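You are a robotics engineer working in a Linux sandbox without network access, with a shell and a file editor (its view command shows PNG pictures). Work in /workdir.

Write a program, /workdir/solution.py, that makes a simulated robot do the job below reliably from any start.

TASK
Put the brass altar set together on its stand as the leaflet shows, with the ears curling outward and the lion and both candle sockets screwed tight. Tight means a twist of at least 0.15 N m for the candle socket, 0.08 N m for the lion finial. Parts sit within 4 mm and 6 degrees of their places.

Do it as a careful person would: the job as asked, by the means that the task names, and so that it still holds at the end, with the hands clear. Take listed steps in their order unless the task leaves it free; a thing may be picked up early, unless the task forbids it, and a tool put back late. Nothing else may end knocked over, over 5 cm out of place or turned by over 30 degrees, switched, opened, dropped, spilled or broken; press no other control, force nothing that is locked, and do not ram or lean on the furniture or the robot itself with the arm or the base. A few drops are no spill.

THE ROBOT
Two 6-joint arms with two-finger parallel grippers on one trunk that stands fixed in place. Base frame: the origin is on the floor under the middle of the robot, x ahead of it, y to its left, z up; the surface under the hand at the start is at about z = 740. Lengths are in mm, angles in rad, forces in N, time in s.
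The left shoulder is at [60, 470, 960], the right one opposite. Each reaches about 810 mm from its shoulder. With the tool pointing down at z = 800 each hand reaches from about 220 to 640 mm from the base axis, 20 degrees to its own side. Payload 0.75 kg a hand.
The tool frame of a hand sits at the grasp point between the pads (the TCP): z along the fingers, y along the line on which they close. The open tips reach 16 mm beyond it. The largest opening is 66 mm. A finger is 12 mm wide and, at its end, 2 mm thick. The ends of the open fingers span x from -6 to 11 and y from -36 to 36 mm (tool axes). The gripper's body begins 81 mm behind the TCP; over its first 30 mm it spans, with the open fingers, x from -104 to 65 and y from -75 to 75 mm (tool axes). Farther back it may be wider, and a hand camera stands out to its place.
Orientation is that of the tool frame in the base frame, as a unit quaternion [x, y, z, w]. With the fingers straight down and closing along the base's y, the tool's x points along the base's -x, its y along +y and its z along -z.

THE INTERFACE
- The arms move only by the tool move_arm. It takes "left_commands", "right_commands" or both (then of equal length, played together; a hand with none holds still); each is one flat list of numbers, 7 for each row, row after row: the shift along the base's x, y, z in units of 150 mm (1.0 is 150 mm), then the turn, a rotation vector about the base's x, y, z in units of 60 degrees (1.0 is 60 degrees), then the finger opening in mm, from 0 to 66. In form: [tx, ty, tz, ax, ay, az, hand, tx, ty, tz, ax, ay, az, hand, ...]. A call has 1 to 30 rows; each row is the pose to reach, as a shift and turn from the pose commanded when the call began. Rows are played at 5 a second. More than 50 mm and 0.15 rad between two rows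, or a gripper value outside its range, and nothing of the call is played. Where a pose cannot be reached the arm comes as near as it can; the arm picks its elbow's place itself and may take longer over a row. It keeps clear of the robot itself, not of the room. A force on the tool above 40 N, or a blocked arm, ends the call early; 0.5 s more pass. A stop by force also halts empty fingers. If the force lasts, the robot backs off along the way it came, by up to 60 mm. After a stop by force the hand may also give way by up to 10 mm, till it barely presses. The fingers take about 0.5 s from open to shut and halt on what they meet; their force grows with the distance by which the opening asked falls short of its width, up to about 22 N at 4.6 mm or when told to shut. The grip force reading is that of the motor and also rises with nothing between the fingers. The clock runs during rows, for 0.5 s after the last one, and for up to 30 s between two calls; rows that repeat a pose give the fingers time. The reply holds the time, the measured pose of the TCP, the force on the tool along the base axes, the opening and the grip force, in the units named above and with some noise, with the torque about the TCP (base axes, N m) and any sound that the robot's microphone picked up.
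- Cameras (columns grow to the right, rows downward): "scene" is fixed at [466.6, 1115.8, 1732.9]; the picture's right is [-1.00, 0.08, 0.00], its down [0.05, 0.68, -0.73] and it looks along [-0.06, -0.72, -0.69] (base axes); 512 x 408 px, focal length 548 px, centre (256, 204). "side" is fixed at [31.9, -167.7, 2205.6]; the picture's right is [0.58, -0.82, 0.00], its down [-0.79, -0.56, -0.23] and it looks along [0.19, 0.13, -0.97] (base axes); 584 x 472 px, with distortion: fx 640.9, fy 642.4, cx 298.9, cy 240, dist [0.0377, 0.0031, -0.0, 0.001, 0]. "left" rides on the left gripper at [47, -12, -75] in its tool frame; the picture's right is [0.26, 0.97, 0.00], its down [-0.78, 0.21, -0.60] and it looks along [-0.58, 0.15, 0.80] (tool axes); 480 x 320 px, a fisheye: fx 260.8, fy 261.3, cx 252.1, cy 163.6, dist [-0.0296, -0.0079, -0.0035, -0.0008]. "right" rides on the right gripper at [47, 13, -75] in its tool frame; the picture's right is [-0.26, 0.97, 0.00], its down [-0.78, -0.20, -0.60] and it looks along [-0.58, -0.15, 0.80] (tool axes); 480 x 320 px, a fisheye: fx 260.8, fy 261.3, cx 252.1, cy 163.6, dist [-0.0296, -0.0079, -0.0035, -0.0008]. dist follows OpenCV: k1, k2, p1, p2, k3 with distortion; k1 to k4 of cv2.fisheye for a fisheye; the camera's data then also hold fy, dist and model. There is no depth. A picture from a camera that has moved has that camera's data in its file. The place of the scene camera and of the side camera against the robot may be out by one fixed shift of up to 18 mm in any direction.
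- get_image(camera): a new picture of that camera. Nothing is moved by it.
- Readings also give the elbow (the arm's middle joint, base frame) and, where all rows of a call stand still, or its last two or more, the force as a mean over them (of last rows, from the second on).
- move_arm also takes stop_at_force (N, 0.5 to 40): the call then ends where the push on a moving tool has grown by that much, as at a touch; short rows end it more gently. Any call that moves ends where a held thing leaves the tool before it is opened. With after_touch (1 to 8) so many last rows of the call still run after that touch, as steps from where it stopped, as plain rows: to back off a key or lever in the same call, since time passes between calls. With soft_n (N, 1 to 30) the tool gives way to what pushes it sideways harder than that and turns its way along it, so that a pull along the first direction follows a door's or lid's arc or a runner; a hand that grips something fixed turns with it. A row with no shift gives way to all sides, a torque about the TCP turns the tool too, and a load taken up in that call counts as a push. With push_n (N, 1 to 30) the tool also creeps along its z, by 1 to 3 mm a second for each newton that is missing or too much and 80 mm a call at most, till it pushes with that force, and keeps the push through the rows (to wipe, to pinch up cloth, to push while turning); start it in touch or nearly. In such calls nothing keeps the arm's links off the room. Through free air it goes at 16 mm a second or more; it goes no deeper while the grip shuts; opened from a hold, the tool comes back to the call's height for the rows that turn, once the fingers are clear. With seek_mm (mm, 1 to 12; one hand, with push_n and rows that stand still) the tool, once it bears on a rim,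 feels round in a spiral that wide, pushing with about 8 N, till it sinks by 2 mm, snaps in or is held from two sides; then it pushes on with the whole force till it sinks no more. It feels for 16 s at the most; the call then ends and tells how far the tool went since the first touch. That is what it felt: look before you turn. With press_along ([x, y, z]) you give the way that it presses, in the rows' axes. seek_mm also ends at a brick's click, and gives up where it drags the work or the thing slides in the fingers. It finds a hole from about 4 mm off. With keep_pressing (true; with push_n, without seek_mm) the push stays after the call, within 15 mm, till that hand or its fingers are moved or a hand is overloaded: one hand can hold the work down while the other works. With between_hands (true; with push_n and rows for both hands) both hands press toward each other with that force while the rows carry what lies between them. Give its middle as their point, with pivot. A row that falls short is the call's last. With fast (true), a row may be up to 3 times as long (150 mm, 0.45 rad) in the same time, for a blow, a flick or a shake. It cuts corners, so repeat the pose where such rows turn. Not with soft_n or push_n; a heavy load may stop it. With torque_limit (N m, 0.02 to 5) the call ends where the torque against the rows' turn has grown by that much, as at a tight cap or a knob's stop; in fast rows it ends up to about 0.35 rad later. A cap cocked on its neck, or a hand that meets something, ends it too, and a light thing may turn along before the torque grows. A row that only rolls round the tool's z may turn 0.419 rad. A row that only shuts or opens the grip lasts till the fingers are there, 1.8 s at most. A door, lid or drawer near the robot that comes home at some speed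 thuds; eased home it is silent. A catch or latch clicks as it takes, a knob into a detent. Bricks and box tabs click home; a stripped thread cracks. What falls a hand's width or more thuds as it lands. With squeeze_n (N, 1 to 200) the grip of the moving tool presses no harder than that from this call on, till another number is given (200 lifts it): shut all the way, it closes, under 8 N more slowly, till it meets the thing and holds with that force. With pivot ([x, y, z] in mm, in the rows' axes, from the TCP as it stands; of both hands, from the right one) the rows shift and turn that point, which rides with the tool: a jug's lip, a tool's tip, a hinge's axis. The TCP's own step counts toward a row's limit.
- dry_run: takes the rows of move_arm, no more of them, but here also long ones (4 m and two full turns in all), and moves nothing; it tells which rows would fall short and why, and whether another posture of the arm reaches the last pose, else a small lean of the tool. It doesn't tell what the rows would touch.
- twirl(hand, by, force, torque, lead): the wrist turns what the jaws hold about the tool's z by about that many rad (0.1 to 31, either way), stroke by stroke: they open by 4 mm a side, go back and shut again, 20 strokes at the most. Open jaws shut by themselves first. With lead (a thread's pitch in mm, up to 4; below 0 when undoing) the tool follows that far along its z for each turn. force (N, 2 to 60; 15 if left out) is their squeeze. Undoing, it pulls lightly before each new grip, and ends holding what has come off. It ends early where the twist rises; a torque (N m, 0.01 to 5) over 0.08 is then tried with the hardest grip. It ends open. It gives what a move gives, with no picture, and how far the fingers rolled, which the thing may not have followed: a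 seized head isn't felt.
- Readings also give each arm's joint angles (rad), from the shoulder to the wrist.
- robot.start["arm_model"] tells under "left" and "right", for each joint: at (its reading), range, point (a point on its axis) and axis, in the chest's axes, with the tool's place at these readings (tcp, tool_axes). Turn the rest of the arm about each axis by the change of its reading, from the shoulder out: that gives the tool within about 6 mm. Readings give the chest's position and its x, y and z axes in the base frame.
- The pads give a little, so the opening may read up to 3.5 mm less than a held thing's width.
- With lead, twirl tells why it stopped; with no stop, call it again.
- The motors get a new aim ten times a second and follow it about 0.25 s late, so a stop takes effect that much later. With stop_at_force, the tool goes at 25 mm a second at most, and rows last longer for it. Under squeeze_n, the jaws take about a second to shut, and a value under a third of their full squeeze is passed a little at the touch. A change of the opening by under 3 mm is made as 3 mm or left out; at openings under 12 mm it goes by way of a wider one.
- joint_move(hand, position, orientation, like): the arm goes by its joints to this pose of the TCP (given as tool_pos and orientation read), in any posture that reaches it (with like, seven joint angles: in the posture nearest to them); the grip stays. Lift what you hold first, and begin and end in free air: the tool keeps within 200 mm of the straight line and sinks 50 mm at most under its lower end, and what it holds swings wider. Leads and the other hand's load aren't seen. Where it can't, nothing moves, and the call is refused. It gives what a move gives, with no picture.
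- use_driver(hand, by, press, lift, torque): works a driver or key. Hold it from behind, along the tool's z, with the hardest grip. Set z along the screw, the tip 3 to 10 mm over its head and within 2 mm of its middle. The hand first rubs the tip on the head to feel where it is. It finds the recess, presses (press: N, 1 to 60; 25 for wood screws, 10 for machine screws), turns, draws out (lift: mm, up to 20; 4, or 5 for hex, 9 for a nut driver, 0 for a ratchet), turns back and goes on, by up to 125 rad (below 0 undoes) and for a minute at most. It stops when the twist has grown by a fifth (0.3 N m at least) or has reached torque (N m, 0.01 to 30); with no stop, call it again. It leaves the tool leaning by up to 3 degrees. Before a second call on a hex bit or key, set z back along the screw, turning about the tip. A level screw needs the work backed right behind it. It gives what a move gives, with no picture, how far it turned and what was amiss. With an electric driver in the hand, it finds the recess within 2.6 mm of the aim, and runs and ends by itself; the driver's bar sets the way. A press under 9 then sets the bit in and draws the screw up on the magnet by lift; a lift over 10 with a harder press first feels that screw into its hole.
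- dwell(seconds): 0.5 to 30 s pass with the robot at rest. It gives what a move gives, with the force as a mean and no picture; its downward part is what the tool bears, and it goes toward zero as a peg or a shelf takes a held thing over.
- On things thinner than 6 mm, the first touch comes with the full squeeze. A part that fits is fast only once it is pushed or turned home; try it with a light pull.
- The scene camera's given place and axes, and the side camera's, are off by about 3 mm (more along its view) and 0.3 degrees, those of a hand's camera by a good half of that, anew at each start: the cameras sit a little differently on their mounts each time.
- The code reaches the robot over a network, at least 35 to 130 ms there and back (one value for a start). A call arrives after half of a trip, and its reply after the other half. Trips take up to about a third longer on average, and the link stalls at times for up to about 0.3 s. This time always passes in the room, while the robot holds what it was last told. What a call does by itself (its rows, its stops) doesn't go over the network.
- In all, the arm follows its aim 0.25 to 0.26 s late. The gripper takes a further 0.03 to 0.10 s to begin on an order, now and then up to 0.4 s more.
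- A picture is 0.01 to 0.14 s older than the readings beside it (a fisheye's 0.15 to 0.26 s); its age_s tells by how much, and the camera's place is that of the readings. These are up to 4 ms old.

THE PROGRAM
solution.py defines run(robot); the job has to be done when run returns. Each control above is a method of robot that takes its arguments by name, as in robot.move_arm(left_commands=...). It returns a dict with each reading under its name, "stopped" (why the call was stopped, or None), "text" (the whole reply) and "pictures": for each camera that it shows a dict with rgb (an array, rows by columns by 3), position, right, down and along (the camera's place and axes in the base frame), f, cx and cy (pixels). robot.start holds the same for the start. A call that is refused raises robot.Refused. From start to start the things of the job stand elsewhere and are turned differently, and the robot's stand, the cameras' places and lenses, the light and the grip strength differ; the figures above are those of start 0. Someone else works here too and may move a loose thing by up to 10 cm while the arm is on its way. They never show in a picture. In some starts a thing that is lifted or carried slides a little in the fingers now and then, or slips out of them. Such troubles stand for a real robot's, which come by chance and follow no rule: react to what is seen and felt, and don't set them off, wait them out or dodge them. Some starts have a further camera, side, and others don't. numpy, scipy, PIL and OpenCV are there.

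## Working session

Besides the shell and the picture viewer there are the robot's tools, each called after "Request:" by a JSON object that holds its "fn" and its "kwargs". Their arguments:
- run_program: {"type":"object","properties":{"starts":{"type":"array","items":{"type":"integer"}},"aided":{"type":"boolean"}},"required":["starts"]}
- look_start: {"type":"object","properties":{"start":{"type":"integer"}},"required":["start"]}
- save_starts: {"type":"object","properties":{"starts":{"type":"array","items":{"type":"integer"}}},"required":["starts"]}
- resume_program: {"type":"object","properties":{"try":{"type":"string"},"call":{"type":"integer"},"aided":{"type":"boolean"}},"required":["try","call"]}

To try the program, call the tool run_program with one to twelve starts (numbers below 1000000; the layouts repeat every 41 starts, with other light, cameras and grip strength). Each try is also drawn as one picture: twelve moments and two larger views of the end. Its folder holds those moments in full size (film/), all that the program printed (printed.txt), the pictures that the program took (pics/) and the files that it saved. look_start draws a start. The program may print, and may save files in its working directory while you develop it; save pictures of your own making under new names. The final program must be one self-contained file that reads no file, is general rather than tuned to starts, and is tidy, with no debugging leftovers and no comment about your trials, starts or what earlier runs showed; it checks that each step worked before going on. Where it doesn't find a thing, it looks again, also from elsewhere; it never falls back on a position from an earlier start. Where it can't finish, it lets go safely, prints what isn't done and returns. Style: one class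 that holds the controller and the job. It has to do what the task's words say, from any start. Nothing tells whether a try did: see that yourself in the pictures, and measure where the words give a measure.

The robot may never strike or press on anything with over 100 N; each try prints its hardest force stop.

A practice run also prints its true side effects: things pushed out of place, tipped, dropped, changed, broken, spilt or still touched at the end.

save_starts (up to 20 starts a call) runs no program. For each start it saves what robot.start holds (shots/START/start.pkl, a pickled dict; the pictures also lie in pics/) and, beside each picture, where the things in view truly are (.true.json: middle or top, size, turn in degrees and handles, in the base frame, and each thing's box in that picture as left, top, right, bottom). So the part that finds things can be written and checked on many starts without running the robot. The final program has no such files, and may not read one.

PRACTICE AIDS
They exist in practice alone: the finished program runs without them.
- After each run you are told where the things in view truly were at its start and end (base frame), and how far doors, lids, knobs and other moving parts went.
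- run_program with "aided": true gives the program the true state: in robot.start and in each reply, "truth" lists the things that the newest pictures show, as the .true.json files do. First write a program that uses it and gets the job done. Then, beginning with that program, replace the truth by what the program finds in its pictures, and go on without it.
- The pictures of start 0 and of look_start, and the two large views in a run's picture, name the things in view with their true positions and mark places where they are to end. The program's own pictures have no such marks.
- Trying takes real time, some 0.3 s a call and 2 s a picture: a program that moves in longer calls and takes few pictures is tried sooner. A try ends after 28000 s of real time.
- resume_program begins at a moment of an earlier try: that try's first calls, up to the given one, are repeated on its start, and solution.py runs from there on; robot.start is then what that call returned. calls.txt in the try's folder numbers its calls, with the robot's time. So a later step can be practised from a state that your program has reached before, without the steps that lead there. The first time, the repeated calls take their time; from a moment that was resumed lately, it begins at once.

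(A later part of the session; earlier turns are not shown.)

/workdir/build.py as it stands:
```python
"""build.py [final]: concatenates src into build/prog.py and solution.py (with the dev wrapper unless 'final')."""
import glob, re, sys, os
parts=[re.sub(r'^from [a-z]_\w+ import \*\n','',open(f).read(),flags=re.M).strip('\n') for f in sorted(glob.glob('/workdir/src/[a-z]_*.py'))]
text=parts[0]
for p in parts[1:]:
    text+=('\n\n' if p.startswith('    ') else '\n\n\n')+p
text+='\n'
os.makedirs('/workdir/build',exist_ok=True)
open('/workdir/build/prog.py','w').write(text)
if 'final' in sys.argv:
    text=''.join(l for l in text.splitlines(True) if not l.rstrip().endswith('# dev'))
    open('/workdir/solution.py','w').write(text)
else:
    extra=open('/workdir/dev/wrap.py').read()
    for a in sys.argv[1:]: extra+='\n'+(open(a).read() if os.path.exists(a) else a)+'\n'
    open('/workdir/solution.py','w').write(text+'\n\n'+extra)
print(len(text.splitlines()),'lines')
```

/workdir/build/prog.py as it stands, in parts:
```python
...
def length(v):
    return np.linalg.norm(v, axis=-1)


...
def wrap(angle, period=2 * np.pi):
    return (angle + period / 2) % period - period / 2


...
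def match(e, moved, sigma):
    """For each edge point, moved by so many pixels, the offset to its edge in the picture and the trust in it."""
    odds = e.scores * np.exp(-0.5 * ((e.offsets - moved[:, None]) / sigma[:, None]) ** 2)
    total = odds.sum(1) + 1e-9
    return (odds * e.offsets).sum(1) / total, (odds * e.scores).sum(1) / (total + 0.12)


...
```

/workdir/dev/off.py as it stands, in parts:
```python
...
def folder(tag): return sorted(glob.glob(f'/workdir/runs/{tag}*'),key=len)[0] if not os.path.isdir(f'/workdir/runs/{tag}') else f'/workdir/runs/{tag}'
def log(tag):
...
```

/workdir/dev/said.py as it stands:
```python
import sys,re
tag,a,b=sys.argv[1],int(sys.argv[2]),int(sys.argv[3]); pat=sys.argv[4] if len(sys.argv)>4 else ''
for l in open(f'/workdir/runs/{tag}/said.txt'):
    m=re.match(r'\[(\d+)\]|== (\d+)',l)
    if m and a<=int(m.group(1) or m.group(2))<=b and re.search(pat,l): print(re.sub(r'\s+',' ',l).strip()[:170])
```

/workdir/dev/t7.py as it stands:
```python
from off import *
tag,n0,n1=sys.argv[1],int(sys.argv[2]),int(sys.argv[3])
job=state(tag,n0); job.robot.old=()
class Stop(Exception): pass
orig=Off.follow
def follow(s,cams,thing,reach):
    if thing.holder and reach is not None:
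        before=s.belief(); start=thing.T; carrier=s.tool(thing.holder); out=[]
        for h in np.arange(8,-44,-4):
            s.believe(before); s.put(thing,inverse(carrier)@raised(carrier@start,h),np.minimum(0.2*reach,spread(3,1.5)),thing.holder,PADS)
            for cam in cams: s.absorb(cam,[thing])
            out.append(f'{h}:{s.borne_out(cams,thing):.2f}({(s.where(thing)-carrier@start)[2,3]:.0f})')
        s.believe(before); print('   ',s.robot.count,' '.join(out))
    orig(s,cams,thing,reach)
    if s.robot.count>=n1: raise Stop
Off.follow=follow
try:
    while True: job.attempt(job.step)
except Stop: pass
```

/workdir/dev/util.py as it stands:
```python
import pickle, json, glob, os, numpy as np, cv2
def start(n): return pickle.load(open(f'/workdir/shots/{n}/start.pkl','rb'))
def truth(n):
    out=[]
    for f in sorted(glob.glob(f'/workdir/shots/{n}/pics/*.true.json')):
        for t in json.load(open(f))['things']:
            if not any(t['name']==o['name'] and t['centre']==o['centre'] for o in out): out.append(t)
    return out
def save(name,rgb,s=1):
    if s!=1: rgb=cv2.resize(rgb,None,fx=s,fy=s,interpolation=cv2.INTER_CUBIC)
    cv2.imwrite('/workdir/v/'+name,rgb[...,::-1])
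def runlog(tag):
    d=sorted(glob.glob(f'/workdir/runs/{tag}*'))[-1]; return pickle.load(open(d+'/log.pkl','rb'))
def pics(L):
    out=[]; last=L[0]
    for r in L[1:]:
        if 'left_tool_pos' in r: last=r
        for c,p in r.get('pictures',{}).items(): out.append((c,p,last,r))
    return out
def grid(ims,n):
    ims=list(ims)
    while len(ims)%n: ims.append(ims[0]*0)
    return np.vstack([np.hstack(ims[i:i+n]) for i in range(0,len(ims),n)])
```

View /workdir/v/a.png

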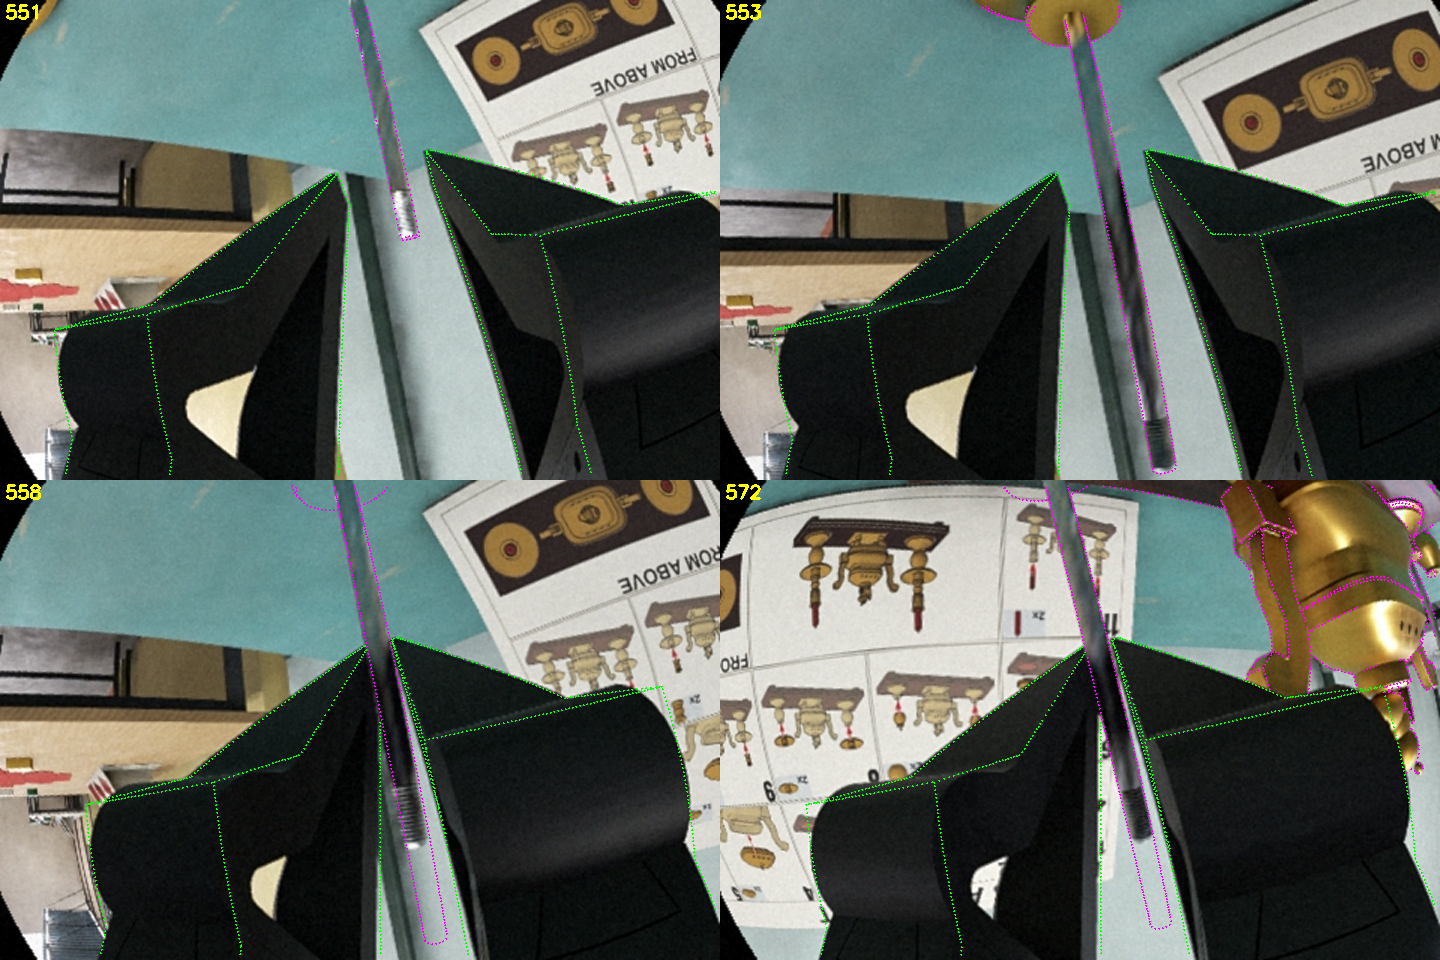

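```bash
cd /workdir; ls -la runs/*/log.pkl | awk '{print $5, $9}' | tail -60 | sed 's#runs/##; s#/log.pkl##' | awk '{printf "%s(%dM) ", $2, $1/1e6} END {print ""}'; cd dev; python said.py 033_start132 640 900 | cut -c1-160 | tail -32
```

```text
008_start0(34M) 009_start12(32M) 009_start3(32M) 009_start5(32M) 009_start8(32M) 011_start1(5M) 011_start17(5M) 011_start2(5M) 011_start6(5M) 012_start12(7M) 012_start19(10M) 013_start12(9M) 013_start19(13M) 013_start2(8M) 014_start12(8M) 014_start19(31M) 014_start3(13M) 015_start19(1M) 016_start19(1M) 017_start19(4M) 018_start19(4M) 019_start19(3M) 020_start19(4M) 021_start0(20M) 021_start3(26M) 021_start6(19M) 021_start7(25M) 022_start7(0M) 023_start10(5M) 023_start11(6M) 023_start13(5M) 023_start14(6M) 023_start15(5M) 023_start16(6M) 023_start18(6M) 023_start20(5M) 023_start21(6M) 023_start5(6M) 023_start8(5M) 023_start9(5M) 024_start1(22M) 026_start20(23M) 026_start8(28M) 027_start37(0M) 028_start37(22M) 029_start0(28M) 029_start2(22M) 030_start42(7M) 031_start124(23M) 031_start165(22M) 031_start206(25M) 031_start83(26M) 033_start116(76M) 033_start132(59M) 033_start50(93M) 033_start71(92M) 033_start81(83M) 033_start83(82M) 033_start91(87M) 033_start97(91M) 
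== 640 t=1237 cpu=104 foot
[640] leg foot right cost 0.57 pitch 64.0 width 6
[644] SETBACK the right hand was stopped short
== 645 t=1247 cpu=104 foot
[645] leg foot right cost 0.54 pitch 62.0 width 6
[648] SETBACK the right hand was stopped short
[649] leg foot right cost 3.29 pitch 61.0 width 6 relay
[652] SETBACK the right hand was stopped short
[653] leg foot right cost 3.02 pitch 60.0 width 6 relay
[660] hover [ 0.28 2.21 -1.33] lean 0.3
[662] hover [-2.84 -6.64 -3.02] lean 1.3
[664] hover [-0.47 -1.18 -3.04] lean 0.2
[666] lowered off [-0.17 0.36 -3.27] lean 0.5 press 0.0 F [-4.42 -7.8 3.41] proof 0.3
[669] left off [-1.67 -2.8 0.69 -1.76 -0.04 -3.01] proof 0.49
== 670 t=1288 cpu=108 end
```

```bash
cd /workdir; grep -h "shifted" runs/03[0-3]_*/said.txt runs/02[4-6]_*/said.txt | awk '{print}' | python3 -c "
import sys,re
import numpy as np
from collections import Counter
rows=[]
for l in sys.stdin:
    m=re.match(r'\[(\d+)\] shifted (\w+) (\S+) (\S+) \[(.*)\]',l)
    if m: rows.append((m[2],float(m[3]),float(m[4]),np.array(m[5].split(),float)))
print(len(rows),Counter(r[0] for r in rows))
for r in rows:
    if np.linalg.norm(r[3][3:])>5.5: print(r[0],r[1],r[2],r[3].round(1))
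" | head -70
```

```text
69 Counter({'socket': 13, 'lion': 13, 'baluster': 10, 'ear': 9, 'burner': 8, 'foot': 5, 'lid': 4, 'candle': 3, 'catcher': 2, 'sleeve': 2})
burner 0.18 0.57 [ 0.   0.   0.8  5.5 -5.2  0. ]
ear 0.3 0.59 [ 1.4  1.2 -1.2 -2.1 -0.1 -9.1]
baluster 0.53 1.12 [-0.1  2.7 -0.2 -3.9 -0.   5. ]
lid -0.04 0.94 [-0.2 -5.7 -0.2 -2.8  0.5  8.8]
foot 0.25 0.49 [ 0.   0.1 -0.6  6.  -0.4  0.8]
burner 0.22 0.45 [  0.    0.  -13.6  11.2  -6.7  -0. ]
lid -0.07 0.44 [-0.4  1.5  0.5  5.9  0.2  2.3]
foot 0.2 0.57 [-0.1  4.1 -0.4 -8.   0.1  5.6]
burner -0.06 0.34 [-2.  19.7 -3.1  0.1 -0.4  6.5]
ear 0.53 0.78 [-2.2 -1.1 -0.2  2.   0.5 -8.5]
baluster 0.49 0.97 [ 0.2 -2.3  0.6 -4.4  0.1  4.9]
socket 0.27 0.67 [ -0.1 -10.   -2.2   1.7   0.1   5.3]
socket -0.1 0.71 [  0.5 -11.9  -0.3   1.   -0.2   9.3]
lion -0.04 0.66 [  0.    0.   17.7   3.5 -11.8  -0. ]
burner 0.26 0.64 [  0.   -0.   -2.1   0.6 -14.4   0. ]
sleeve 0.08 0.95 [-0.   0.  42.3  9.7  2.4 -0. ]
```

```bash
cd /workdir/dev; export OMP_NUM_THREADS=1; python build.py 2>/dev/null; cd ..; python build.py "WALL=7000" >/dev/null; cd dev; timeout 300 python t7.py 033_start132 548 600 2>&1 | cut -c1-220 | grep -v "^\[" | head -30
```

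```text
    558 8:0.30(8) 4:0.33(4) 0:0.36(0) -4:0.41(-4) -8:0.43(-8) -12:0.46(-12) -16:0.50(-16) -20:0.52(-20) -24:0.51(-26) -28:0.56(-28) -32:0.55(-32) -36:0.57(-36) -40:0.60(-39)
    560 8:0.34(8) 4:0.44(4) 0:0.42(0) -4:0.52(-4) -8:0.55(-8) -12:0.57(-12) -16:0.60(-16) -20:0.65(-20) -24:0.67(-24) -28:0.73(-27) -32:0.70(-32) -36:0.67(-36) -40:0.68(-40)
Setback: the right hand was stopped short.
    564 8:0.32(8) 4:0.40(4) 0:0.39(0) -4:0.49(-4) -8:0.51(-8) -12:0.57(-12) -16:0.60(-16) -20:0.62(-20) -24:0.64(-24) -28:0.68(-28) -32:0.64(-32) -36:0.63(-36) -40:0.66(-39)
Setback: the right hand was stopped short.
    568 8:0.28(8) 4:0.32(4) 0:0.37(-0) -4:0.36(-4) -8:0.43(-8) -12:0.46(-12) -16:0.50(-16) -20:0.51(-20) -24:0.54(-24) -28:0.58(-27) -32:0.55(-32) -36:0.51(-36) -40:0.49(-40)
Setback: the right hand was stopped short.
    572 8:0.15(8) 4:0.28(5) 0:0.32(1) -4:0.34(-3) -8:0.34(-7) -12:0.42(-11) -16:0.49(-16) -20:0.50(-20) -24:0.45(-24) -28:0.43(-27) -32:0.10(-32) -36:0.08(-36) -40:0.07(-40)
Setback: the right hand was stopped short.
    576 8:0.31(8) 4:0.34(4) 0:0.36(0) -4:0.39(-4) -8:0.41(-8) -12:0.42(-12) -16:0.43(-16) -20:0.43(-20) -24:0.44(-24) -28:0.52(-29) -32:0.43(-32) -36:0.41(-36) -40:0.39(-40)
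Setback: the right hand was stopped short.
    580 8:0.43(8) 4:0.49(4) 0:0.54(0) -4:0.59(-4) -8:0.62(-8) -12:0.64(-12) -16:0.67(-16) -20:0.70(-20) -24:0.72(-24) -28:0.78(-27) -32:0.73(-32) -36:0.73(-36) -40:0.74(-39)
Setback: the right hand was stopped short.
    584 8:0.42(9) 4:0.47(4) 0:0.52(0) -4:0.56(-4) -8:0.59(-8) -12:0.61(-12) -16:0.63(-16) -20:0.64(-20) -24:0.69(-23) -28:0.66(-28) -32:0.63(-32) -36:0.63(-35) -40:0.64(-40)
Setback: the right hand was stopped short.
    588 8:0.39(9) 4:0.42(5) 0:0.47(0) -4:0.50(-4) -8:0.53(-8) -12:0.55(-12) -16:0.57(-16) -20:0.57(-20) -24:0.63(-24) -28:0.58(-27) -32:0.54(-32) -36:0.57(-36) -40:0.58(-40)
Setback: the right hand was stopped short.
    592 8:0.35(8) 4:0.38(4) 0:0.44(0) -4:0.46(-4) -8:0.48(-8) -12:0.50(-12) -16:0.52(-16) -20:0.54(-20) -24:0.60(-24) -28:0.55(-28) -32:0.55(-32) -36:0.55(-36) -40:0.53(-40)
Setback: the right hand was stopped short.
    596 8:0.27(9) 4:0.31(5) 0:0.33(0) -4:0.36(-4) -8:0.37(-8) -12:0.39(-12) -16:0.41(-16) -20:0.42(-20) -24:0.43(-24) -28:0.48(-27) -32:0.44(-32) -36:0.42(-36) -40:0.45(-40)
Setback: the right hand was stopped short.
    600 8:0.28(8) 4:0.30(4) 0:0.35(0) -4:0.37(-4) -8:0.38(-8) -12:0.40(-12) -16:0.42(-16) -20:0.43(-20) -24:0.43(-24) -28:0.47(-27) -32:0.43(-32) -36:0.44(-37) -40:0.42(-40)
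```

```bash
cd /workdir; sed -n 300,371p src/f_plan.py; sed -n 1,94p src/f_plan.py
```

```text
        ways = [np.array([arm.q, *np.clip(way, *ROOMY), q]) for way in ways]
        best = (-np.inf, None)
        for stops in sorted(ways, key=lambda way: length(np.diff(way, axis=0) * [3, 3, 2, 1, 1, 0.5]).sum()):
            count = np.ceil(length(np.diff(stops, axis=0) * [3, 3, 2, 1, 1, 0.6]) / (6 * DEG)).astype(int) + 1
            way = np.concatenate([np.linspace(*ends, n) for *ends, n in zip(stops, stops[1:], count)])
            links = self.links(arm, way)
            space = np.min([self.free_space(links[link], b, solids) for link, b in LINK_BALLS + [(5, balls)]]
                           + [wrist_lead(way) - 45], 0)
            height = (carry(links[5], balls[:, :3])[..., 2] - balls[:, 3]).min(1) - TABLE_Z
            first, last = (length(links[5][:, :3, 3] - links[5][end, :3, 3]) for end in (0, -1))
            spare = space + 3 - np.minimum(np.minimum(space[0] + 0.15 * first, space[-1] + 0.15 * last), 28)
            if heavy:
                lean = np.arccos(np.clip((links[5] @ arm.held.T)[:, 2, 2], -1, 1))
                spare = np.minimum(spare, 0.5 * (16 - (lean - max(lean[0], lean[-1])) / DEG))
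            elif not arm.held:
                wanted = np.minimum(np.minimum(height[0] + 0.6 * first, height[-1] + 0.6 * last), 190)
                spare = np.minimum(spare, 0.05 * (height - wanted + 30))
            best = max(best, (spare.min() + 3 * min(space.min() - min(space[0], space[-1], 3), 0), stops[1:]),
                       key=lambda entry: entry[0])
            if best[0] >= 0:
                break
        return best

    def travel(self, arm, q, opening=None):
        opening = arm.opening if opening is None else opening
        spare, stops = self.route(arm, q, opening)
        if spare < -3: self.say("travel spare", round(spare, 1))  # dev
        if spare < -20:
            raise RuntimeError(f"the {arm.hand} arm has no free way")
        if self.swing(arm, stops, 24.0 if arm.held else 36.0, opening=opening):
            raise RuntimeError(f"the {arm.hand} arm was stopped on its way")

    def other(self, arm):
        return self.arms[arm is self.arms[0]]

    def park(self, arm):
        if not arm.held and abs(arm.q - REST * MIRROR[arm.hand]).max() > 6 * DEG:
            self.travel(arm, REST * MIRROR[arm.hand])

    def viewpoint(self, arm, points, shunned=(), steep=0.0, nearest=140.0):
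        """Joint angles, with a free way there, at which an arm's camera shows some points well: from across the
        shunned lines of sight, and with a sight that falls by about so much. None if there are none."""
        count, middle = 8000, np.mean(points, 0)
        sight = unit(self.rng.normal(size=(count, 3)))
        sight[:, 2] = -abs(sight[:, 2])
        far = self.rng.uniform(nearest, nearest + 300, count)
        right = unit(cross(sight, self.rng.normal(size=(count, 3))))
        eye = pose(middle - far[:, None] * sight)
        eye[:, :3, :3] = np.stack([right, cross(sight, right), sight], -1)
        P = eye @ pose(turn=(-14 * DEG, 0, 0)) @ inverse(arm.mount)
        q = self.joints(arm, P)
        cost = 0.5 * self.strain(arm, P) + far / 80 + 4 * (sight[:, 2] + steep) ** 2
        cost[((q < ROOMY[0]) | (q > ROOMY[1])).any(1)] = np.inf
        cost += sum(3 * (sight @ line) ** 2 for line in shunned)
        order = np.argsort(cost)[:500]
        order = order[np.isfinite(cost[order])]
        P, eye, cost = P[order], eye[order, :3, 3], cost[order]
        solids, q = self.solids() + self.fixed_solids(arm), self.joints(arm, P)
        links, other = self.links(arm, q), self.other(arm)
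        for link, balls in LINK_BALLS + [(5, np.r_[GRIPPER_BALLS, finger_balls(66)])]:
            cost += ramp(self.free_space(links[link], balls, solids), 25, 40)
        balls = np.r_[GRIPPER_BALLS, finger_balls(other.gap)]
        spots = carry(self.tool(other), balls[:, :3])
        for point in points:
            rays = unit(eye - point)
            reach = np.clip((spots - point) @ rays.T, 0, 500)
            miss = length((spots - point)[:, None] - reach[..., None] * rays) - balls[:, 3:]
            marks = pose(point + rays[:, None] * np.arange(16, 220, 6)[:, None])
            hidden = (miss.min(0) < 1) | (clearance(marks, np.zeros((1, 4)), self.solids(), 5.0).min(1) < 0)
            cost += 6.0 * hidden / len(points)
        return next((q[k] for k in np.argsort(cost)[:6] if np.isfinite(cost[k]) and self.route(arm, q[k], 66)[0] > -8),
                    None)
    # ------------------------------------------------------------ planning

    def solids(self, without=()):
        """The solids of the things that stand about."""
        return self.ghosts + [entry for thing in self.things for entry in placed(thing.form.solids, thing.T)
                              if not (thing.lost or thing.holder or any(thing is other for other in without))]

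    @contextlib.contextmanager
    def supposing(self, ghosts):
        """Plans as if these solids stood there already."""
        self.ghosts = list(ghosts)
        yield
        self.ghosts = []

    def fixed_solids(self, arm, parked=False):
        """The table, the robot's platform and the other arm, as it stands or at its rest."""
        other = self.other(arm)
        links = self.links(other, REST * MIRROR[other.hand] if parked else None)
        limbs = [(links[5] @ at(-20, 0, -105), np.array([88, 78, 122]), 30)]
        limbs += [(links[link] @ at(z=150), np.array([55, 55, 195]), 55) for link in (1, 2)]
        return [solid(2000, 2000, 0, TABLE_Z)] + ROBOT_SOLIDS + limbs

    def free_space(self, T, balls, solids):
        """For each pose, how far balls that ride on it are from the solids and from things that aren't of the job."""
        cells = np.rint((carry(T, balls[:, :3]) - np.r_[GRID[0, 0], TABLE_Z + CELL]) / (2 * CELL)).astype(int)
        room = self.room[tuple(np.moveaxis(np.clip(cells, 0, np.array(self.room.shape) - 1), -1, 0))]
        return np.minimum(clearance(T, balls, solids), (room - balls[:, 3] - CELL).min(-1))

    def strain(self, arm, P, load=0.0, limit=LIFTING):
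        """How awkward tool poses are for an arm's joints, and for its shoulder's motor under a load."""
        q = self.joints(arm, P)
        ends = (ramp(q - LOWER, *MARGINS[0]) + ramp(UPPER - q, *MARGINS[1])).sum(-1) + ramp(wrist_lead(q), 65, 100)
        if load > HEAVY:
            ends = ends + ramp(limit - weight_torques(q, load)[..., 1], 0, limit - LIFTING + 1.4)
        return 1.5 * ends + 2 * ramp(q[..., 4], 7 * DEG, 28 * DEG) + 0.15 * q[..., 3] ** 2 + 0.03 * q[..., 5] ** 2

    def crowding(self, arm, P, opening, thing, bases):
        """How closely the arm passes other things at these tool poses; the fingers may be near the thing's bases."""
        fixed, others = self.fixed_solids(arm, True), self.solids([thing, *bases])
        below = [entry for base in bases for entry in placed(base.form.solids, base.T)]
        cost = 2 * ramp(self.free_space(P, GRIPPER_BALLS, fixed + others + below), 3, 25)
        rows = np.flatnonzero(np.isfinite(cost))
        P, fingers = P[rows], finger_balls(opening)
        links = self.links(arm, self.joints(arm, P))
        cost[rows] += (2 * ramp(self.free_space(P, fingers, others + fixed[1:]), 1.5, 14)
                       + 0.5 * ramp(clearance(P, fingers, below + fixed[:1]), 0, 5)
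                       + sum(ramp(self.free_space(links[link], balls, fixed + others + below), 8, 35)
                             for link, balls in LINK_BALLS))
        return cost

    def grip_costs(self, arm, thing, places, holds, rise, bases=(), keep=24, limit=LIFTING):
        """The cost of each hold at each place, and of the way up from it, for each of the places' like turns."""
        P = places[:, None] @ np.array([hold.T for hold in holds])[:, None]
        stages = [(0, 0), (rise + 20, 0), (35, 35), (17, 17)] + [(h, 0) for h in np.arange(25, rise + 10, 30)]
        cost = self.strain(arm, P, thing.form.kg, limit)
        for stage in stages[1:3]:
            rows = np.isfinite(cost)
            cost[rows] = np.maximum(cost[rows], self.strain(arm, raised(P[rows], *stage)))
        cost[cost > np.sort(cost, -1)[..., min(keep, cost.shape[-1]) - 1, None]] = np.inf
        widths, worst = np.array([hold.width for hold in holds])[:, None], np.zeros(cost.shape)
        for width, stage in itertools.product(np.unique(widths), stages):
            rows = np.isfinite(cost + worst) & (widths == width)
            if rows.any():
                worst[rows] = np.maximum(worst[rows], self.crowding(arm, raised(P[rows], *stage), opening_for(width),
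                                                                    thing, bases))
        return cost + worst

    def goal(self, seat):
        if seat.base is None:
            return seat.T
        return (seat.base.thing.T if seat.base.thing else self.goal(seat.base)) @ seat.T

    def turns_at(self, seat, thing):
        """The ways in which a thing may be turned in a seat. The lion may face either ear."""
        count = 2 if thing.kind == "lion" and seat.base else thing.form.turns
        return at(yaw=np.arange(count) * 2 * np.pi / count)

    def bases_of(self, seat):
        """The things under a seat."""
        bases = [] if seat.base is None else [seat.base.thing] + self.bases_of(seat.base)
        return bases + [s.thing for s in self.seats if seat.base is s.base and s.done and s.T[2, 3] < seat.T[2, 3]]

    def pick_costs(self, arm, thing, holds):
        """What each hold costs at a thing's like turns, and those turns. Weight beside a grip twists the pads."""
        places = thing.T @ at(yaw=np.arange(thing.form.turns) * 2 * np.pi / thing.form.turns)
        bases, rise = (self.bases_of(thing.seat), thing.seat.rise) if thing.seat else ([], 15)
        bases = bases + [self.rack] * (not self.rack.lost and thing.kind in RACKED)
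        levers = length((np.array([hold.point for hold in holds]) - thing.form.mesh.V.mean(0)) @ thing.T[:2, :3].T)
        costs = self.grip_costs(arm, thing, places[None], holds, rise, bases)[0]
        return costs + (thing.form.kg * levers[:, None] / 8) ** 2, places

    def seat_costs(self, arm, thing, seat, holds):
        places = self.goal(seat) @ self.turns_at(seat, thing)
        return self.grip_costs(arm, thing, places[None], holds, seat.rise, self.bases_of(seat), limit=LOWERING)[0]
```

```bash
cd /workdir/dev; for t in 033_start97 033_start81 033_start71 033_start83 033_start50 033_start91 033_start116; do echo "--- $t"; grep -B4 -A2 SETBACK ../runs/$t/said.txt | cut -c1-170 | head -24; done
```

```text
--- 033_start97
[215] held 0.29 in hand [-0.57 -1.66  0.76  0.44  0.11  1.51] gap 28.1
== 215 t=446 cpu=61 lion
[215] leg lion left cost 5.19 pitch 59.0 width 27.6 relay
[216] stopped: stopped in row 16 (left hand): the held thing left the tool; the commanded pose is now the
[217] SETBACK the lion slipped out of the fingers
== 218 t=457 cpu=64 lion
[224] found lion [456.1  241.08 755.28] lean 97
--
[660] at 0.92 0.7 off [-0.1   0.07  0.03 -0.68  0.55 -0.03]
[661] gap 23.9 of 23 moved [-0.94 -0.53 -0.1 ]
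[663] held 0.97 in hand [-0.55 -0.38  0.41 -1.59  0.06 -0.44] gap 23.9
[664] stopped: stopped in row 5 (left hand): the held thing left the tool; the commanded pose is now the 
[665] SETBACK the catcher slipped out of the fingers
== 666 t=1311 cpu=107 catcher
[672] found catcher [543.18 406.22 739.99] lean 0
--
== 731 t=1438 cpu=117 sleeve
[731] leg sleeve left cost 0.13 pitch 15.0 width 23 
[734] near sleeve 0.0 0.0 moved [ 0.  0.  0.  0. -0. -0.]
[734] lost sleeve [388.66 319.05 739.96]
[734] SETBACK the sleeve is no longer where it was
== 734 t=1448 cpu=118 sleeve
[741] found sleeve [358.1  268.32 740.01] lean 0
--
--- 033_start81
[88] left off [ 0.44 -0.07 -0.11  0.41  0.43  0.6 ] proof 0.61
== 88 t=204 cpu=43 ear
[88] leg ear left cost 8.68 pitch 60.0 width 7.5 
[90] near ear 0.6 0.86 moved [-0.3  -0.08 -1.57  0.58 -0.15  0.07]
[91] SETBACK the left hand was stopped short
== 92 t=218 cpu=45 ear
[92] leg ear right cost 5.77 pitch 30.0 width 7.5 swap
--
== 459 t=1090 cpu=97 baluster
[459] leg baluster right cost 0.7 pitch 45.0 width 25 
[462] near baluster -0.0 0.02 moved [-0.  0.  0. -0.  0.  0.]
[462] lost baluster [ 342.33 -399.88  739.96]
[462] SETBACK the baluster is no longer where it was
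== 462 t=1098 cpu=97 baluster
[468] found baluster [ 383.79 -330.93  740.01] lean 0
--- 033_start71
--- 033_start83
--- 033_start50
--- 033_start91
[625] leg sleeve left cost 0.06 pitch 0.0 width 23 
[628] near sleeve 1.07 0.9 moved [-0.   -0.    0.   -0.06  0.07  0.  ]
[630] at 0.01 -0.02 off [-0.03 -0.2   0.03 -0.77  0.96 -0.17]
[630] lost sleeve [413.61 265.04 740.  ]
[630] SETBACK the sleeve is no longer where it was
== 631 t=1269 cpu=94 sleeve
[638] found sleeve [460.15 234.05 740.01] lean 0
--
[1129] gap 28.1 of 28 moved [ 0.22  0.06 -0.05]
[1130] stopped: stopped in row 4 (left hand): the torque grew by the amount asked; the commanded pose is n
[1130] turned 7 of 105 twist 0.32 F -3.0 gap 25.9 z 26.1
[1131] turned 9 of 105 twist 0.55 F 9.2 gap 25.9 z 25.7
[1133] SETBACK the socket doesn't get tight
== 1134 t=2244 cpu=121 socket
[1134] screw left pitch 45.0 span 55
--- 033_start116
```

```bash
cd /workdir/dev; export OMP_NUM_THREADS=1; cat thr3.py thr4.py; for t in 033_start50 033_start91 033_start116; do echo "--- $t"; cat ../runs/$t/printed.txt | cut -c1-140 | head -12; grep -E "tight|^\[.*\] screw" ../runs/$t/said.txt | cut -c1-150; done
```

```text
"""True total thread angle of the socket that truth lists."""
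from off import *
for tag in sys.argv[1:]:
    calls,seen=log(tag); text=open(folder(tag)+'/said.txt').read()
    crack=[n for n in calls if re.search('crack',calls[n][2]['text'])]
    said={int(m[1]):[float(x) for x in m.groups()[1:]] for m in re.finditer(r'\[(\d+)\] turned (\S+) (?:of \S+ )?twist (\S+) F (\S+) gap (\S+) z (\S+)',text)}
    screws=[(int(m[1]),m[2]) for m in re.finditer(r'\[(\d+)\] screw \w+ pitch (\S+)',text)]; ends=[int(m[1]) for m in re.finditer(r'\[(\d+)\] tight total',text)]
    for n0,pitch in screws:
        n1=min([e for e in ends if e>n0],default=max(calls)); rows=[]
        for n in range(n0,n1+1):
            if n not in calls: continue
            r=calls[n][2]; tr=r.get('truth') or []
            for so in [t for t in tr if t['name']=='candle socket' and t['centre'][2]>925]:
                f=[t for t in tr if t['name']=='candlestick foot' and length(np.array(t['centre'][:2])-so['centre'][:2])<10]
                if f: rows.append((n,so['yaw']-f[0]['yaw'],f[0]['yaw']))
        if not rows: continue
        rows=np.array(rows); steps=(20-np.diff(rows[:,1]))%360-20; total=np.r_[0,np.cumsum(steps)]
        if total[-1]<500: continue
        spin=-wrap(np.diff(rows[:,2]),360); k=[i for i in range(len(spin)) if total[i+1]>1300 and spin[i]>=2 and steps[i]<=1]
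        late=[said[n] for n,t in zip(rows[:,0],total) if n in said and t>1300]; tw=np.array([s[1] for s in late]); F=np.array([s[2] for s in late])
        m3=lambda v: np.convolve(v,np.ones(3)/3,'valid').max() if len(v)>2 else v.mean()
        print(tag,'pitch',pitch,'total',total[-1],'first spin at',total[k[0]] if k else None,'twist3',round(m3(tw),2),'max',tw.max(),'F3',round(m3(F),1),'crack' if crack else '')
"""Socket: tool's angle against the true angle, stroke by stroke."""
from off import *
for tag in sys.argv[1:]:
    calls,seen=log(tag); text=open(folder(tag)+'/said.txt').read()
    strokes=[(int(m[1]),int(m[2])) for m in re.finditer(r'\[(\d+)\] stroke off .* total (\S+)',text)]+[(int(m[1]),int(m[2])) for m in re.finditer(r'\[(\d+)\] tight total (\S+)',text)]
    screws=[(int(m[1]),m[2],m[3]) for m in re.finditer(r'\[(\d+)\] screw \w+ pitch (\S+) span (\S+)',text)]; ends=[int(m[1]) for m in re.finditer(r'\[(\d+)\] tight total',text)]
    for n0,pitch,span in screws:
        n1=min([e for e in ends if e>n0],default=max(calls)); rows=[]
        for n in range(n0,n1+1):
            if n not in calls: continue
            r=calls[n][2]; tr=r.get('truth') or []
            for so in [t for t in tr if t['name']=='candle socket' and t['centre'][2]>925]:
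                f=[t for t in tr if t['name']=='candlestick foot' and length(np.array(t['centre'][:2])-so['centre'][:2])<10]
                if f: rows.append((n,so['yaw']-f[0]['yaw'],so['yaw']))
        if not rows: continue
        rows=np.array(rows); total=np.r_[0,np.cumsum((20-np.diff(rows[:,1]))%360-20)]; world=np.r_[0,np.cumsum((20-np.diff(rows[:,2]))%360-20)]
        if total[-1]<500: continue
        S=np.array(sorted((n,t,np.interp(n,rows[:,0],total),np.interp(n,rows[:,0],world)) for n,t in strokes if n0<n<=n1))
        k=np.flatnonzero(S[:,2]<1435)[-1]
        print(tag,'pitch',pitch,'span',span,'strokes',k+1,'loss before end %d (%.1f each)'%(S[k,1]-S[k,2],(S[k,1]-S[k,2])/(k+1)),'then',S[k:,1:].astype(int).tolist())
--- 033_start50
The lion went down 6.01 turns and took 0.37 N m.
The socket went down 4.00 turns and took 0.19 N m.
The socket went down 3.95 turns and took 0.23 N m.
The altar set is together.
wall 4730 in calls 4521
[221] screw left pitch 35.0 span 130
[419] tight total 2221 off [-0.28  0.27 -0.59] yaw 94 left -5.0
[696] screw left pitch 0.0 span 320
[906] tight total 1894 off [-0.1  -0.6   0.65] yaw 21 left -22.8
[933] screw left pitch 45.0 span 55
[1252] tight total 1923 off [2.19 0.58 0.1 ] yaw 126 left -7.2
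--- 033_start91
The lion went down 6.01 turns and took 0.34 N m.
Setback: the sleeve is no longer where it was.
The socket went down 4.00 turns and took 0.28 N m.
Setback: the socket doesn't get tight.
The socket went down 3.94 turns and took 0.17 N m.
The altar set is together.
wall 4512 in calls 4299
[213] screw left pitch 25.0 span 110
[455] tight total 2203 off [ 0.32  0.38 -0.56] yaw 97 left -4.2
[727] screw left pitch 0.0 span 320
[837] tight total 1565 off [0.92 0.33 0.42] yaw 22 left 0.0
[862] screw left pitch 45.0 span 55
[1133] SETBACK the socket doesn't get tight
[1134] screw left pitch 45.0 span 55
[1215] tight total 1946 off [ 1.13  0.25 -0.14] yaw -112 left -6.5
--- 033_start116
The lion went down 6.01 turns and took 0.32 N m.
The socket went down 4.00 turns and took 0.19 N m.
The socket went down 4.00 turns and took 0.29 N m.
The altar set is together.
wall 4378 in calls 4168
[202] screw right pitch 45.0 span 110
[490] tight total 2192 off [-0.24 -0.91 -0.65] yaw 88 left -2.3
[735] screw left pitch 25.0 span 130
[943] tight total 1757 off [ 0.96 -0.92 -0.2 ] yaw 0 left -11.4
[974] screw right pitch 25.0 span 145
[1130] tight total 1616 off [1.06 0.51 0.63] yaw -31 left 0.0
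```

```bash
cd /workdir/dev; export OMP_NUM_THREADS=1; python thr3.py 033_start50 033_start91 033_start116 033_start97 033_start81 033_start71 033_start83; python thr4.py 033_start50 033_start91 033_start116 | cut -c1-330; python said.py 033_start91 1085 1215 | cut -c1-130 | grep -v "gap .* of" | head -110
```

```text
033_start50 pitch 0.0 total 1456.0 first spin at 1450.0 twist3 0.25 max 0.3 F3 16.1 
033_start91 pitch 0.0 total 1457.0 first spin at 1450.0 twist3 0.31 max 0.33 F3 17.5 
033_start116 pitch 25.0 total 1477.0 first spin at 1449.0 twist3 0.42 max 0.42 F3 19.9 
033_start97 pitch 45.0 total 1478.0 first spin at 1463.0 twist3 0.36 max 0.54 F3 18.4 
033_start97 pitch 45.0 total 1478.0 first spin at 1463.0 twist3 0.36 max 0.54 F3 18.4 
033_start81 pitch 0.0 total 1459.0 first spin at 1436.0 twist3 0.27 max 0.34 F3 17.0 
033_start71 pitch 35.0 total 1453.0 first spin at 1439.0 twist3 0.38 max 0.48 F3 13.5 
033_start83 pitch 25.0 total 1459.0 first spin at 1450.0 twist3 0.31 max 0.44 F3 18.9 
033_start50 pitch 0.0 span 320 strokes 4 loss before end -19 (-4.8 each) then [[1279, 1298, 1300], [1475, 1451, 1488], [1521, 1451, 1519], [1562, 1453, 1558], [1589, 1453, 1581], [1647, 1455, 1612], [1705, 1455, 1651], [1820, 1456, 1729], [1854, 1456, 1752], [1894, 1456, 1774]]
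033_start91 pitch 0.0 span 320 strokes 4 loss before end -11 (-2.8 each) then [[1279, 1290, 1301], [1480, 1456, 1503], [1542, 1457, 1551], [1565, 1457, 1573]]
033_start116 pitch 25.0 span 130 strokes 11 loss before end 20 (1.8 each) then [[1428, 1408, 1417], [1556, 1462, 1511], [1685, 1474, 1615], [1717, 1476, 1635], [1757, 1477, 1665]]
[1085] turned 31 of 194 twist 0.27 F 8.7 gap 25.2 z 25.2
[1086] turned 34 of 194 twist 0.3 F 10.6 gap 25.2 z 24.6
[1087] turned 37 of 194 twist 0.22 F 11.8 gap 25.2 z 23.9
[1088] turned 40 of 194 twist 0.28 F 12.8 gap 24.8 z 23.0
[1089] turned 44 of 194 twist 0.34 F 14.4 gap 25.2 z 22.3
[1090] turned 47 of 194 twist 0.19 F 15.5 gap 25.2 z 21.2
[1091] turned 50 of 194 twist 0.35 F 16.8 gap 24.8 z 15.5
[1095] stroke off [0.84 0.69 0.11] yaw -112 total 1645 left 153 proof 0.48
[1099] stopped: stopped in row 8 (left hand): the torque grew by the amount asked; the commanded pose is n
[1099] turned 38 of 153 twist 0.14 F 2.5 gap 25.9 z 26.4
[1100] turned 41 of 153 twist 0.21 F 6.6 gap 25.9 z 26.4
[1101] turned 44 of 153 twist 0.25 F 7.2 gap 25.9 z 26.4
[1102] turned 47 of 153 twist 0.37 F 9.8 gap 25.5 z 24.9
[1103] turned 49 of 153 twist 0.27 F 9.7 gap 25.5 z 24.9
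[1104] turned 52 of 153 twist 0.3 F 12.4 gap 25.5 z 24.6
[1108] stroke off [ 1.66 0.14 -0.02] yaw -112 total 1697 left 109 proof 0.53
[1112] stopped: stopped in row 4 (left hand): the torque grew by the amount asked; the commanded pose is n
[1112] turned 7 of 109 twist 0.12 F 0.2 gap 25.9 z 26.6
[1113] turned 10 of 109 twist 0.27 F 10.4 gap 25.9 z 26.1
[1114] turned 13 of 109 twist 0.52 F 11.7 gap 25.9 z 25.6
[1118] stroke off [0.83 0.32 0.12] yaw -112 total 1717 left 107 proof 0.48
[1122] stopped: stopped in row 4 (left hand): the torque grew by the amount asked; the commanded pose is n
[1122] turned 7 of 107 twist 0.27 F -0.6 gap 25.9 z 26.4
[1123] turned 10 of 107 twist 0.58 F 9.6 gap 25.9 z 26.2
[1127] stroke off [0.89 0.38 0.17] yaw -112 total 1737 left 105 proof 0.48
[1130] stopped: stopped in row 4 (left hand): the torque grew by the amount asked; the commanded pose is n
[1130] turned 7 of 105 twist 0.32 F -3.0 gap 25.9 z 26.1
[1131] turned 9 of 105 twist 0.55 F 9.2 gap 25.9 z 25.7
[1133] SETBACK the socket doesn't get tight
== 1134 t=2244 cpu=121 socket
[1134] screw left pitch 45.0 span 55
[1136] near socket 0.78 0.78 moved [-0.07 -0.04 0. 0.37 0.54 0.11]
[1138] at 0.61 0.46 off [ 0.37 -0.34 0.02 -1.36 -2.01 -0.61]
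[1142] stopped: stopped in row 5 (left hand): the torque grew by the amount asked; the commanded pose is n
[1142] turned 11 of 103 twist -0.18 F 0.1 gap 25.9 z 25.0
[1143] turned 14 of 103 twist 0.06 F 7.3 gap 25.9 z 24.7
[1144] turned 17 of 103 twist 0.11 F 6.6 gap 25.5 z 25.0
[1145] turned 20 of 103 twist 0.16 F 7.7 gap 25.9 z 25.2
[1146] turned 23 of 103 twist 0.2 F 10.3 gap 25.9 z 25.4
[1147] turned 26 of 103 twist 0.04 F 9.8 gap 25.9 z 25.4
[1148] turned 29 of 103 twist 0.24 F 10.6 gap 25.9 z 25.2
[1149] turned 32 of 103 twist 0.15 F 13.8 gap 25.9 z 25.2
[1150] turned 35 of 103 twist 0.16 F 16.0 gap 25.9 z 25.1
[1151] turned 38 of 103 twist 0.18 F 17.3 gap 26.3 z 24.9
[1152] turned 41 of 103 twist 0.24 F 17.8 gap 26.3 z 24.7
[1153] turned 44 of 103 twist 0.31 F 17.6 gap 26.3 z 24.3
[1154] turned 47 of 103 twist 0.15 F 18.2 gap 26.3 z 23.6
[1155] turned 50 of 103 twist -0.03 F 17.7 gap 25.9 z 20.2
[1156] turned 54 of 103 twist -0.24 F 17.6 gap 24.4 z 14.5
[1160] stroke off [ 1.79 0.25 -0.01] yaw -112 total 1811 left 57 proof 0.43
[1163] stopped: stopped in row 3 (left hand): the torque grew by the amount asked; the commanded pose is n
[1163] turned 7 of 57 twist 0.02 F -0.2 gap 26.6 z 28.2
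[1164] turned 10 of 57 twist 0.14 F 8.2 gap 26.6 z 27.8
[1165] turned 13 of 57 twist 0.14 F 11.4 gap 26.6 z 27.6
[1166] turned 15 of 57 twist 0.12 F 11.7 gap 26.6 z 27.8
[1167] turned 18 of 57 twist 0.02 F 13.3 gap 26.6 z 27.8
[1168] turned 21 of 57 twist 0.08 F 13.2 gap 26.6 z 27.9
[1169] turned 24 of 57 twist 0.16 F 12.9 gap 26.6 z 27.7
[1170] turned 27 of 57 twist 0.25 F 12.2 gap 26.6 z 27.8
[1171] turned 30 of 57 twist 0.15 F 15.0 gap 26.6 z 26.6
[1172] turned 32 of 57 twist 0.36 F 16.9 gap 26.3 z 25.8
[1173] turned 36 of 57 twist -0.06 F 15.4 gap 25.2 z 16.9
[1177] stroke off [1.1 0.28 0.02] yaw -112 total 1846 left 30 proof 0.45
[1181] stopped: stopped in row 3 (left hand): the torque grew by the amount asked; the commanded pose is n
[1181] turned 6 of 30 twist 0.02 F -0.5 gap 25.5 z 24.5
[1182] turned 9 of 30 twist 0.25 F 8.6 gap 25.5 z 24.5
[1183] turned 12 of 30 twist 0.28 F 10.5 gap 25.5 z 24.5
[1184] turned 15 of 30 twist 0.27 F 11.4 gap 25.5 z 24.6
[1185] turned 18 of 30 twist 0.25 F 12.0 gap 25.5 z 24.7
[1186] turned 21 of 30 twist 0.32 F 12.2 gap 25.5 z 24.6
[1190] stroke off [0.7 0.13 0.07] yaw -112 total 1868 left 19 proof 0.42
[1194] turned 3 of 19 twist -0.15 F 9.3 gap 25.9 z 25.9
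[1195] turned 7 of 19 twist -0.05 F 9.7 gap 25.9 z 26.0
[1196] turned 10 of 19 twist -0.14 F 9.7 gap 25.9 z 26.0
[1197] turned 13 of 19 twist -0.14 F 9.6 gap 25.9 z 25.7
[1198] turned 17 of 19 twist -0.0 F 8.5 gap 25.9 z 25.7
[1199] turned 55 of 19 twist -0.14 F 5.6 gap 25.9 z 25.4
[1203] stroke off [ 1.25 0.46 -0.11] yaw -112 total 1923 left -5 proof 0.48
[1205] turned 3 of -5 twist -0.09 F 8.7 gap 25.9 z 24.9
[1206] turned 7 of -5 twist 0.03 F 8.6 gap 25.9 z 24.6
[1207] turned 10 of -5 twist -0.02 F 8.6 gap 25.5 z 24.6
[1208] turned 13 of -5 twist -0.08 F 10.4 gap 25.5 z 24.8
[1209] turned 17 of -5 twist 0.21 F 10.1 gap 25.5 z 24.6
[1210] turned 20 of -5 twist 0.28 F 10.9 gap 25.5 z 24.3
[1211] turned 23 of -5 twist 0.07 F 11.3 gap 25.5 z 23.8
[1215] tight total 1946 off [ 1.13 0.25 -0.14] yaw -112 left -6.5
== 1215 t=2369 cpu=123 candle
[1215] leg candle left cost 0.17 pitch 15.0 width 16
```

```bash
cd /workdir/dev; export OMP_NUM_THREADS=1; cat > thr5.py <<'E'
"""Spin of the foot under a socket that is being screwed, with the press at that time."""
from off import *
for tag in sys.argv[1:]:
    calls,seen=log(tag); text=open(folder(tag)+'/said.txt').read()
    said={int(m[1]):[float(x) for x in m.groups()[1:]] for m in re.finditer(r'\[(\d+)\] turned (\S+) (?:of \S+ )?twist (\S+) F (\S+) gap (\S+) z (\S+)',text)}
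    strokes={int(m[1]):int(m[2]) for m in re.finditer(r'\[(\d+)\] (?:stroke off .*|tight) total (\S+)',text)}
    screws=[(int(m[1]),m[2],m[3]) for m in re.finditer(r'\[(\d+)\] screw (\w+) pitch (\S+)',text)]; ends=[int(m[1]) for m in re.finditer(r'\[(\d+)\] tight total',text)]
    done=set()
    for n0,hand,pitch in screws[1:]:
        n1=min([e for e in ends if e>n0],default=max(calls))
        if n1 in done: continue
        done.add(n1); rows=[]
        for n in range(n0+6,n1+1):
            r=calls[n][2]; p=r.get(hand+'_tool_pos')
            if n in said: P=p
            fs=[t for t in r.get('truth') or [] if t['name']=='candlestick foot']
            if n>min([k for k in said if k>n0]) and fs:
                f=min(fs,key=lambda t:length(np.array(t['centre'][:2])-P[:2]))
                if length(np.array(f['centre'][:2])-P[:2])<60: rows.append((n,f['yaw']))
        rows=np.array(rows); spin=np.r_[0,np.cumsum(-wrap(np.diff(rows[:,1]),360))]
        ks=sorted(k for k in strokes if n0<k<=n1); out=[]
        for a,b in zip(ks,ks[1:]):
            s=np.interp(b,rows[:,0],spin)-np.interp(a,rows[:,0],spin); F=[said[n][2] for n in said if a<n<b]
            if strokes[b]>1250: out.append(f'{strokes[b]}:{s:.0f}/F{max(F):.0f}')
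        print(tag,'pitch',pitch,' '.join(out))
E
python thr5.py 033_start50 033_start91 033_start116 033_start97 033_start81 033_start71 033_start83
```

```text
033_start50 pitch 0.0 1279:1/F7 1475:35/F16 1521:31/F18 1562:37/F16 1589:23/F12 1647:29/F17 1705:39/F15 1820:77/F13 1854:23/F16 1894:22/F10
033_start50 pitch 45.0 1266:0/F5 1321:1/F2 1376:0/F2 1431:2/F3 1485:8/F3 1540:28/F4 1595:36/F3 1648:28/F14 1689:3/F12 1726:-1/F13 1746:1/F13 1783:11/F13 1837:57/F1 1871:2/F17 1903:5/F17 1923:21/F11
033_start91 pitch 0.0 1279:2/F7 1480:36/F17 1542:47/F19 1565:22/F15
033_start91 pitch 45.0 1268:0/F3 1323:-1/F4 1378:1/F3 1433:0/F4 1485:36/F20 1541:46/F5 1594:35/F15 1645:20/F17 1697:46/F12 1717:3/F12 1737:0/F10 1811:10/F18 1846:27/F17 1868:12/F12 1923:56/F10 1946:6/F11
033_start116 pitch 25.0 1298:1/F4 1428:0/F3 1556:40/F20 1685:92/F20 1717:18/F16 1757:29/F17
033_start116 pitch 25.0 1306:0/F4 1450:0/F1 1546:61/F20 1584:27/F16 1616:20/F16
033_start97 pitch 25.0 1346:2/F2 1495:0/F7 1583:42/F20 1614:17/F17
033_start97 pitch 45.0 1258:1/F3 1347:0/F4 1437:2/F3 1526:52/F16 1546:5/F13 1623:42/F19 1694:30/F19 1764:42/F19
033_start81 pitch 0.0 1298:1/F6 1530:61/F18 1572:28/F16
033_start81 pitch 45.0 1316:0/F4 1426:0/F4 1506:11/F20 1615:116/F12 1712:85/F17 1732:6/F11 1752:1/F12
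033_start71 pitch 0.0 1299:0/F9 1467:22/F15 1566:70/F13 1642:18/F11 1681:28/F19 1711:27/F16
033_start71 pitch 35.0 1259:1/F1 1364:0/F1 1438:13/F15 1475:22/F12 1565:85/F10 1585:8/F13 1605:-1/F12 1647:29/F12 1676:8/F14 1696:1/F11 1716:0/F11 1736:0/F11
033_start83 pitch 25.0 1373:0/F2 1483:2/F20 1605:109/F20 1625:1/F12 1645:8/F15
033_start83 pitch 35.0 1319:0/F3 1428:1/F4 1538:35/F18 1600:56/F19 1620:2/F12
```

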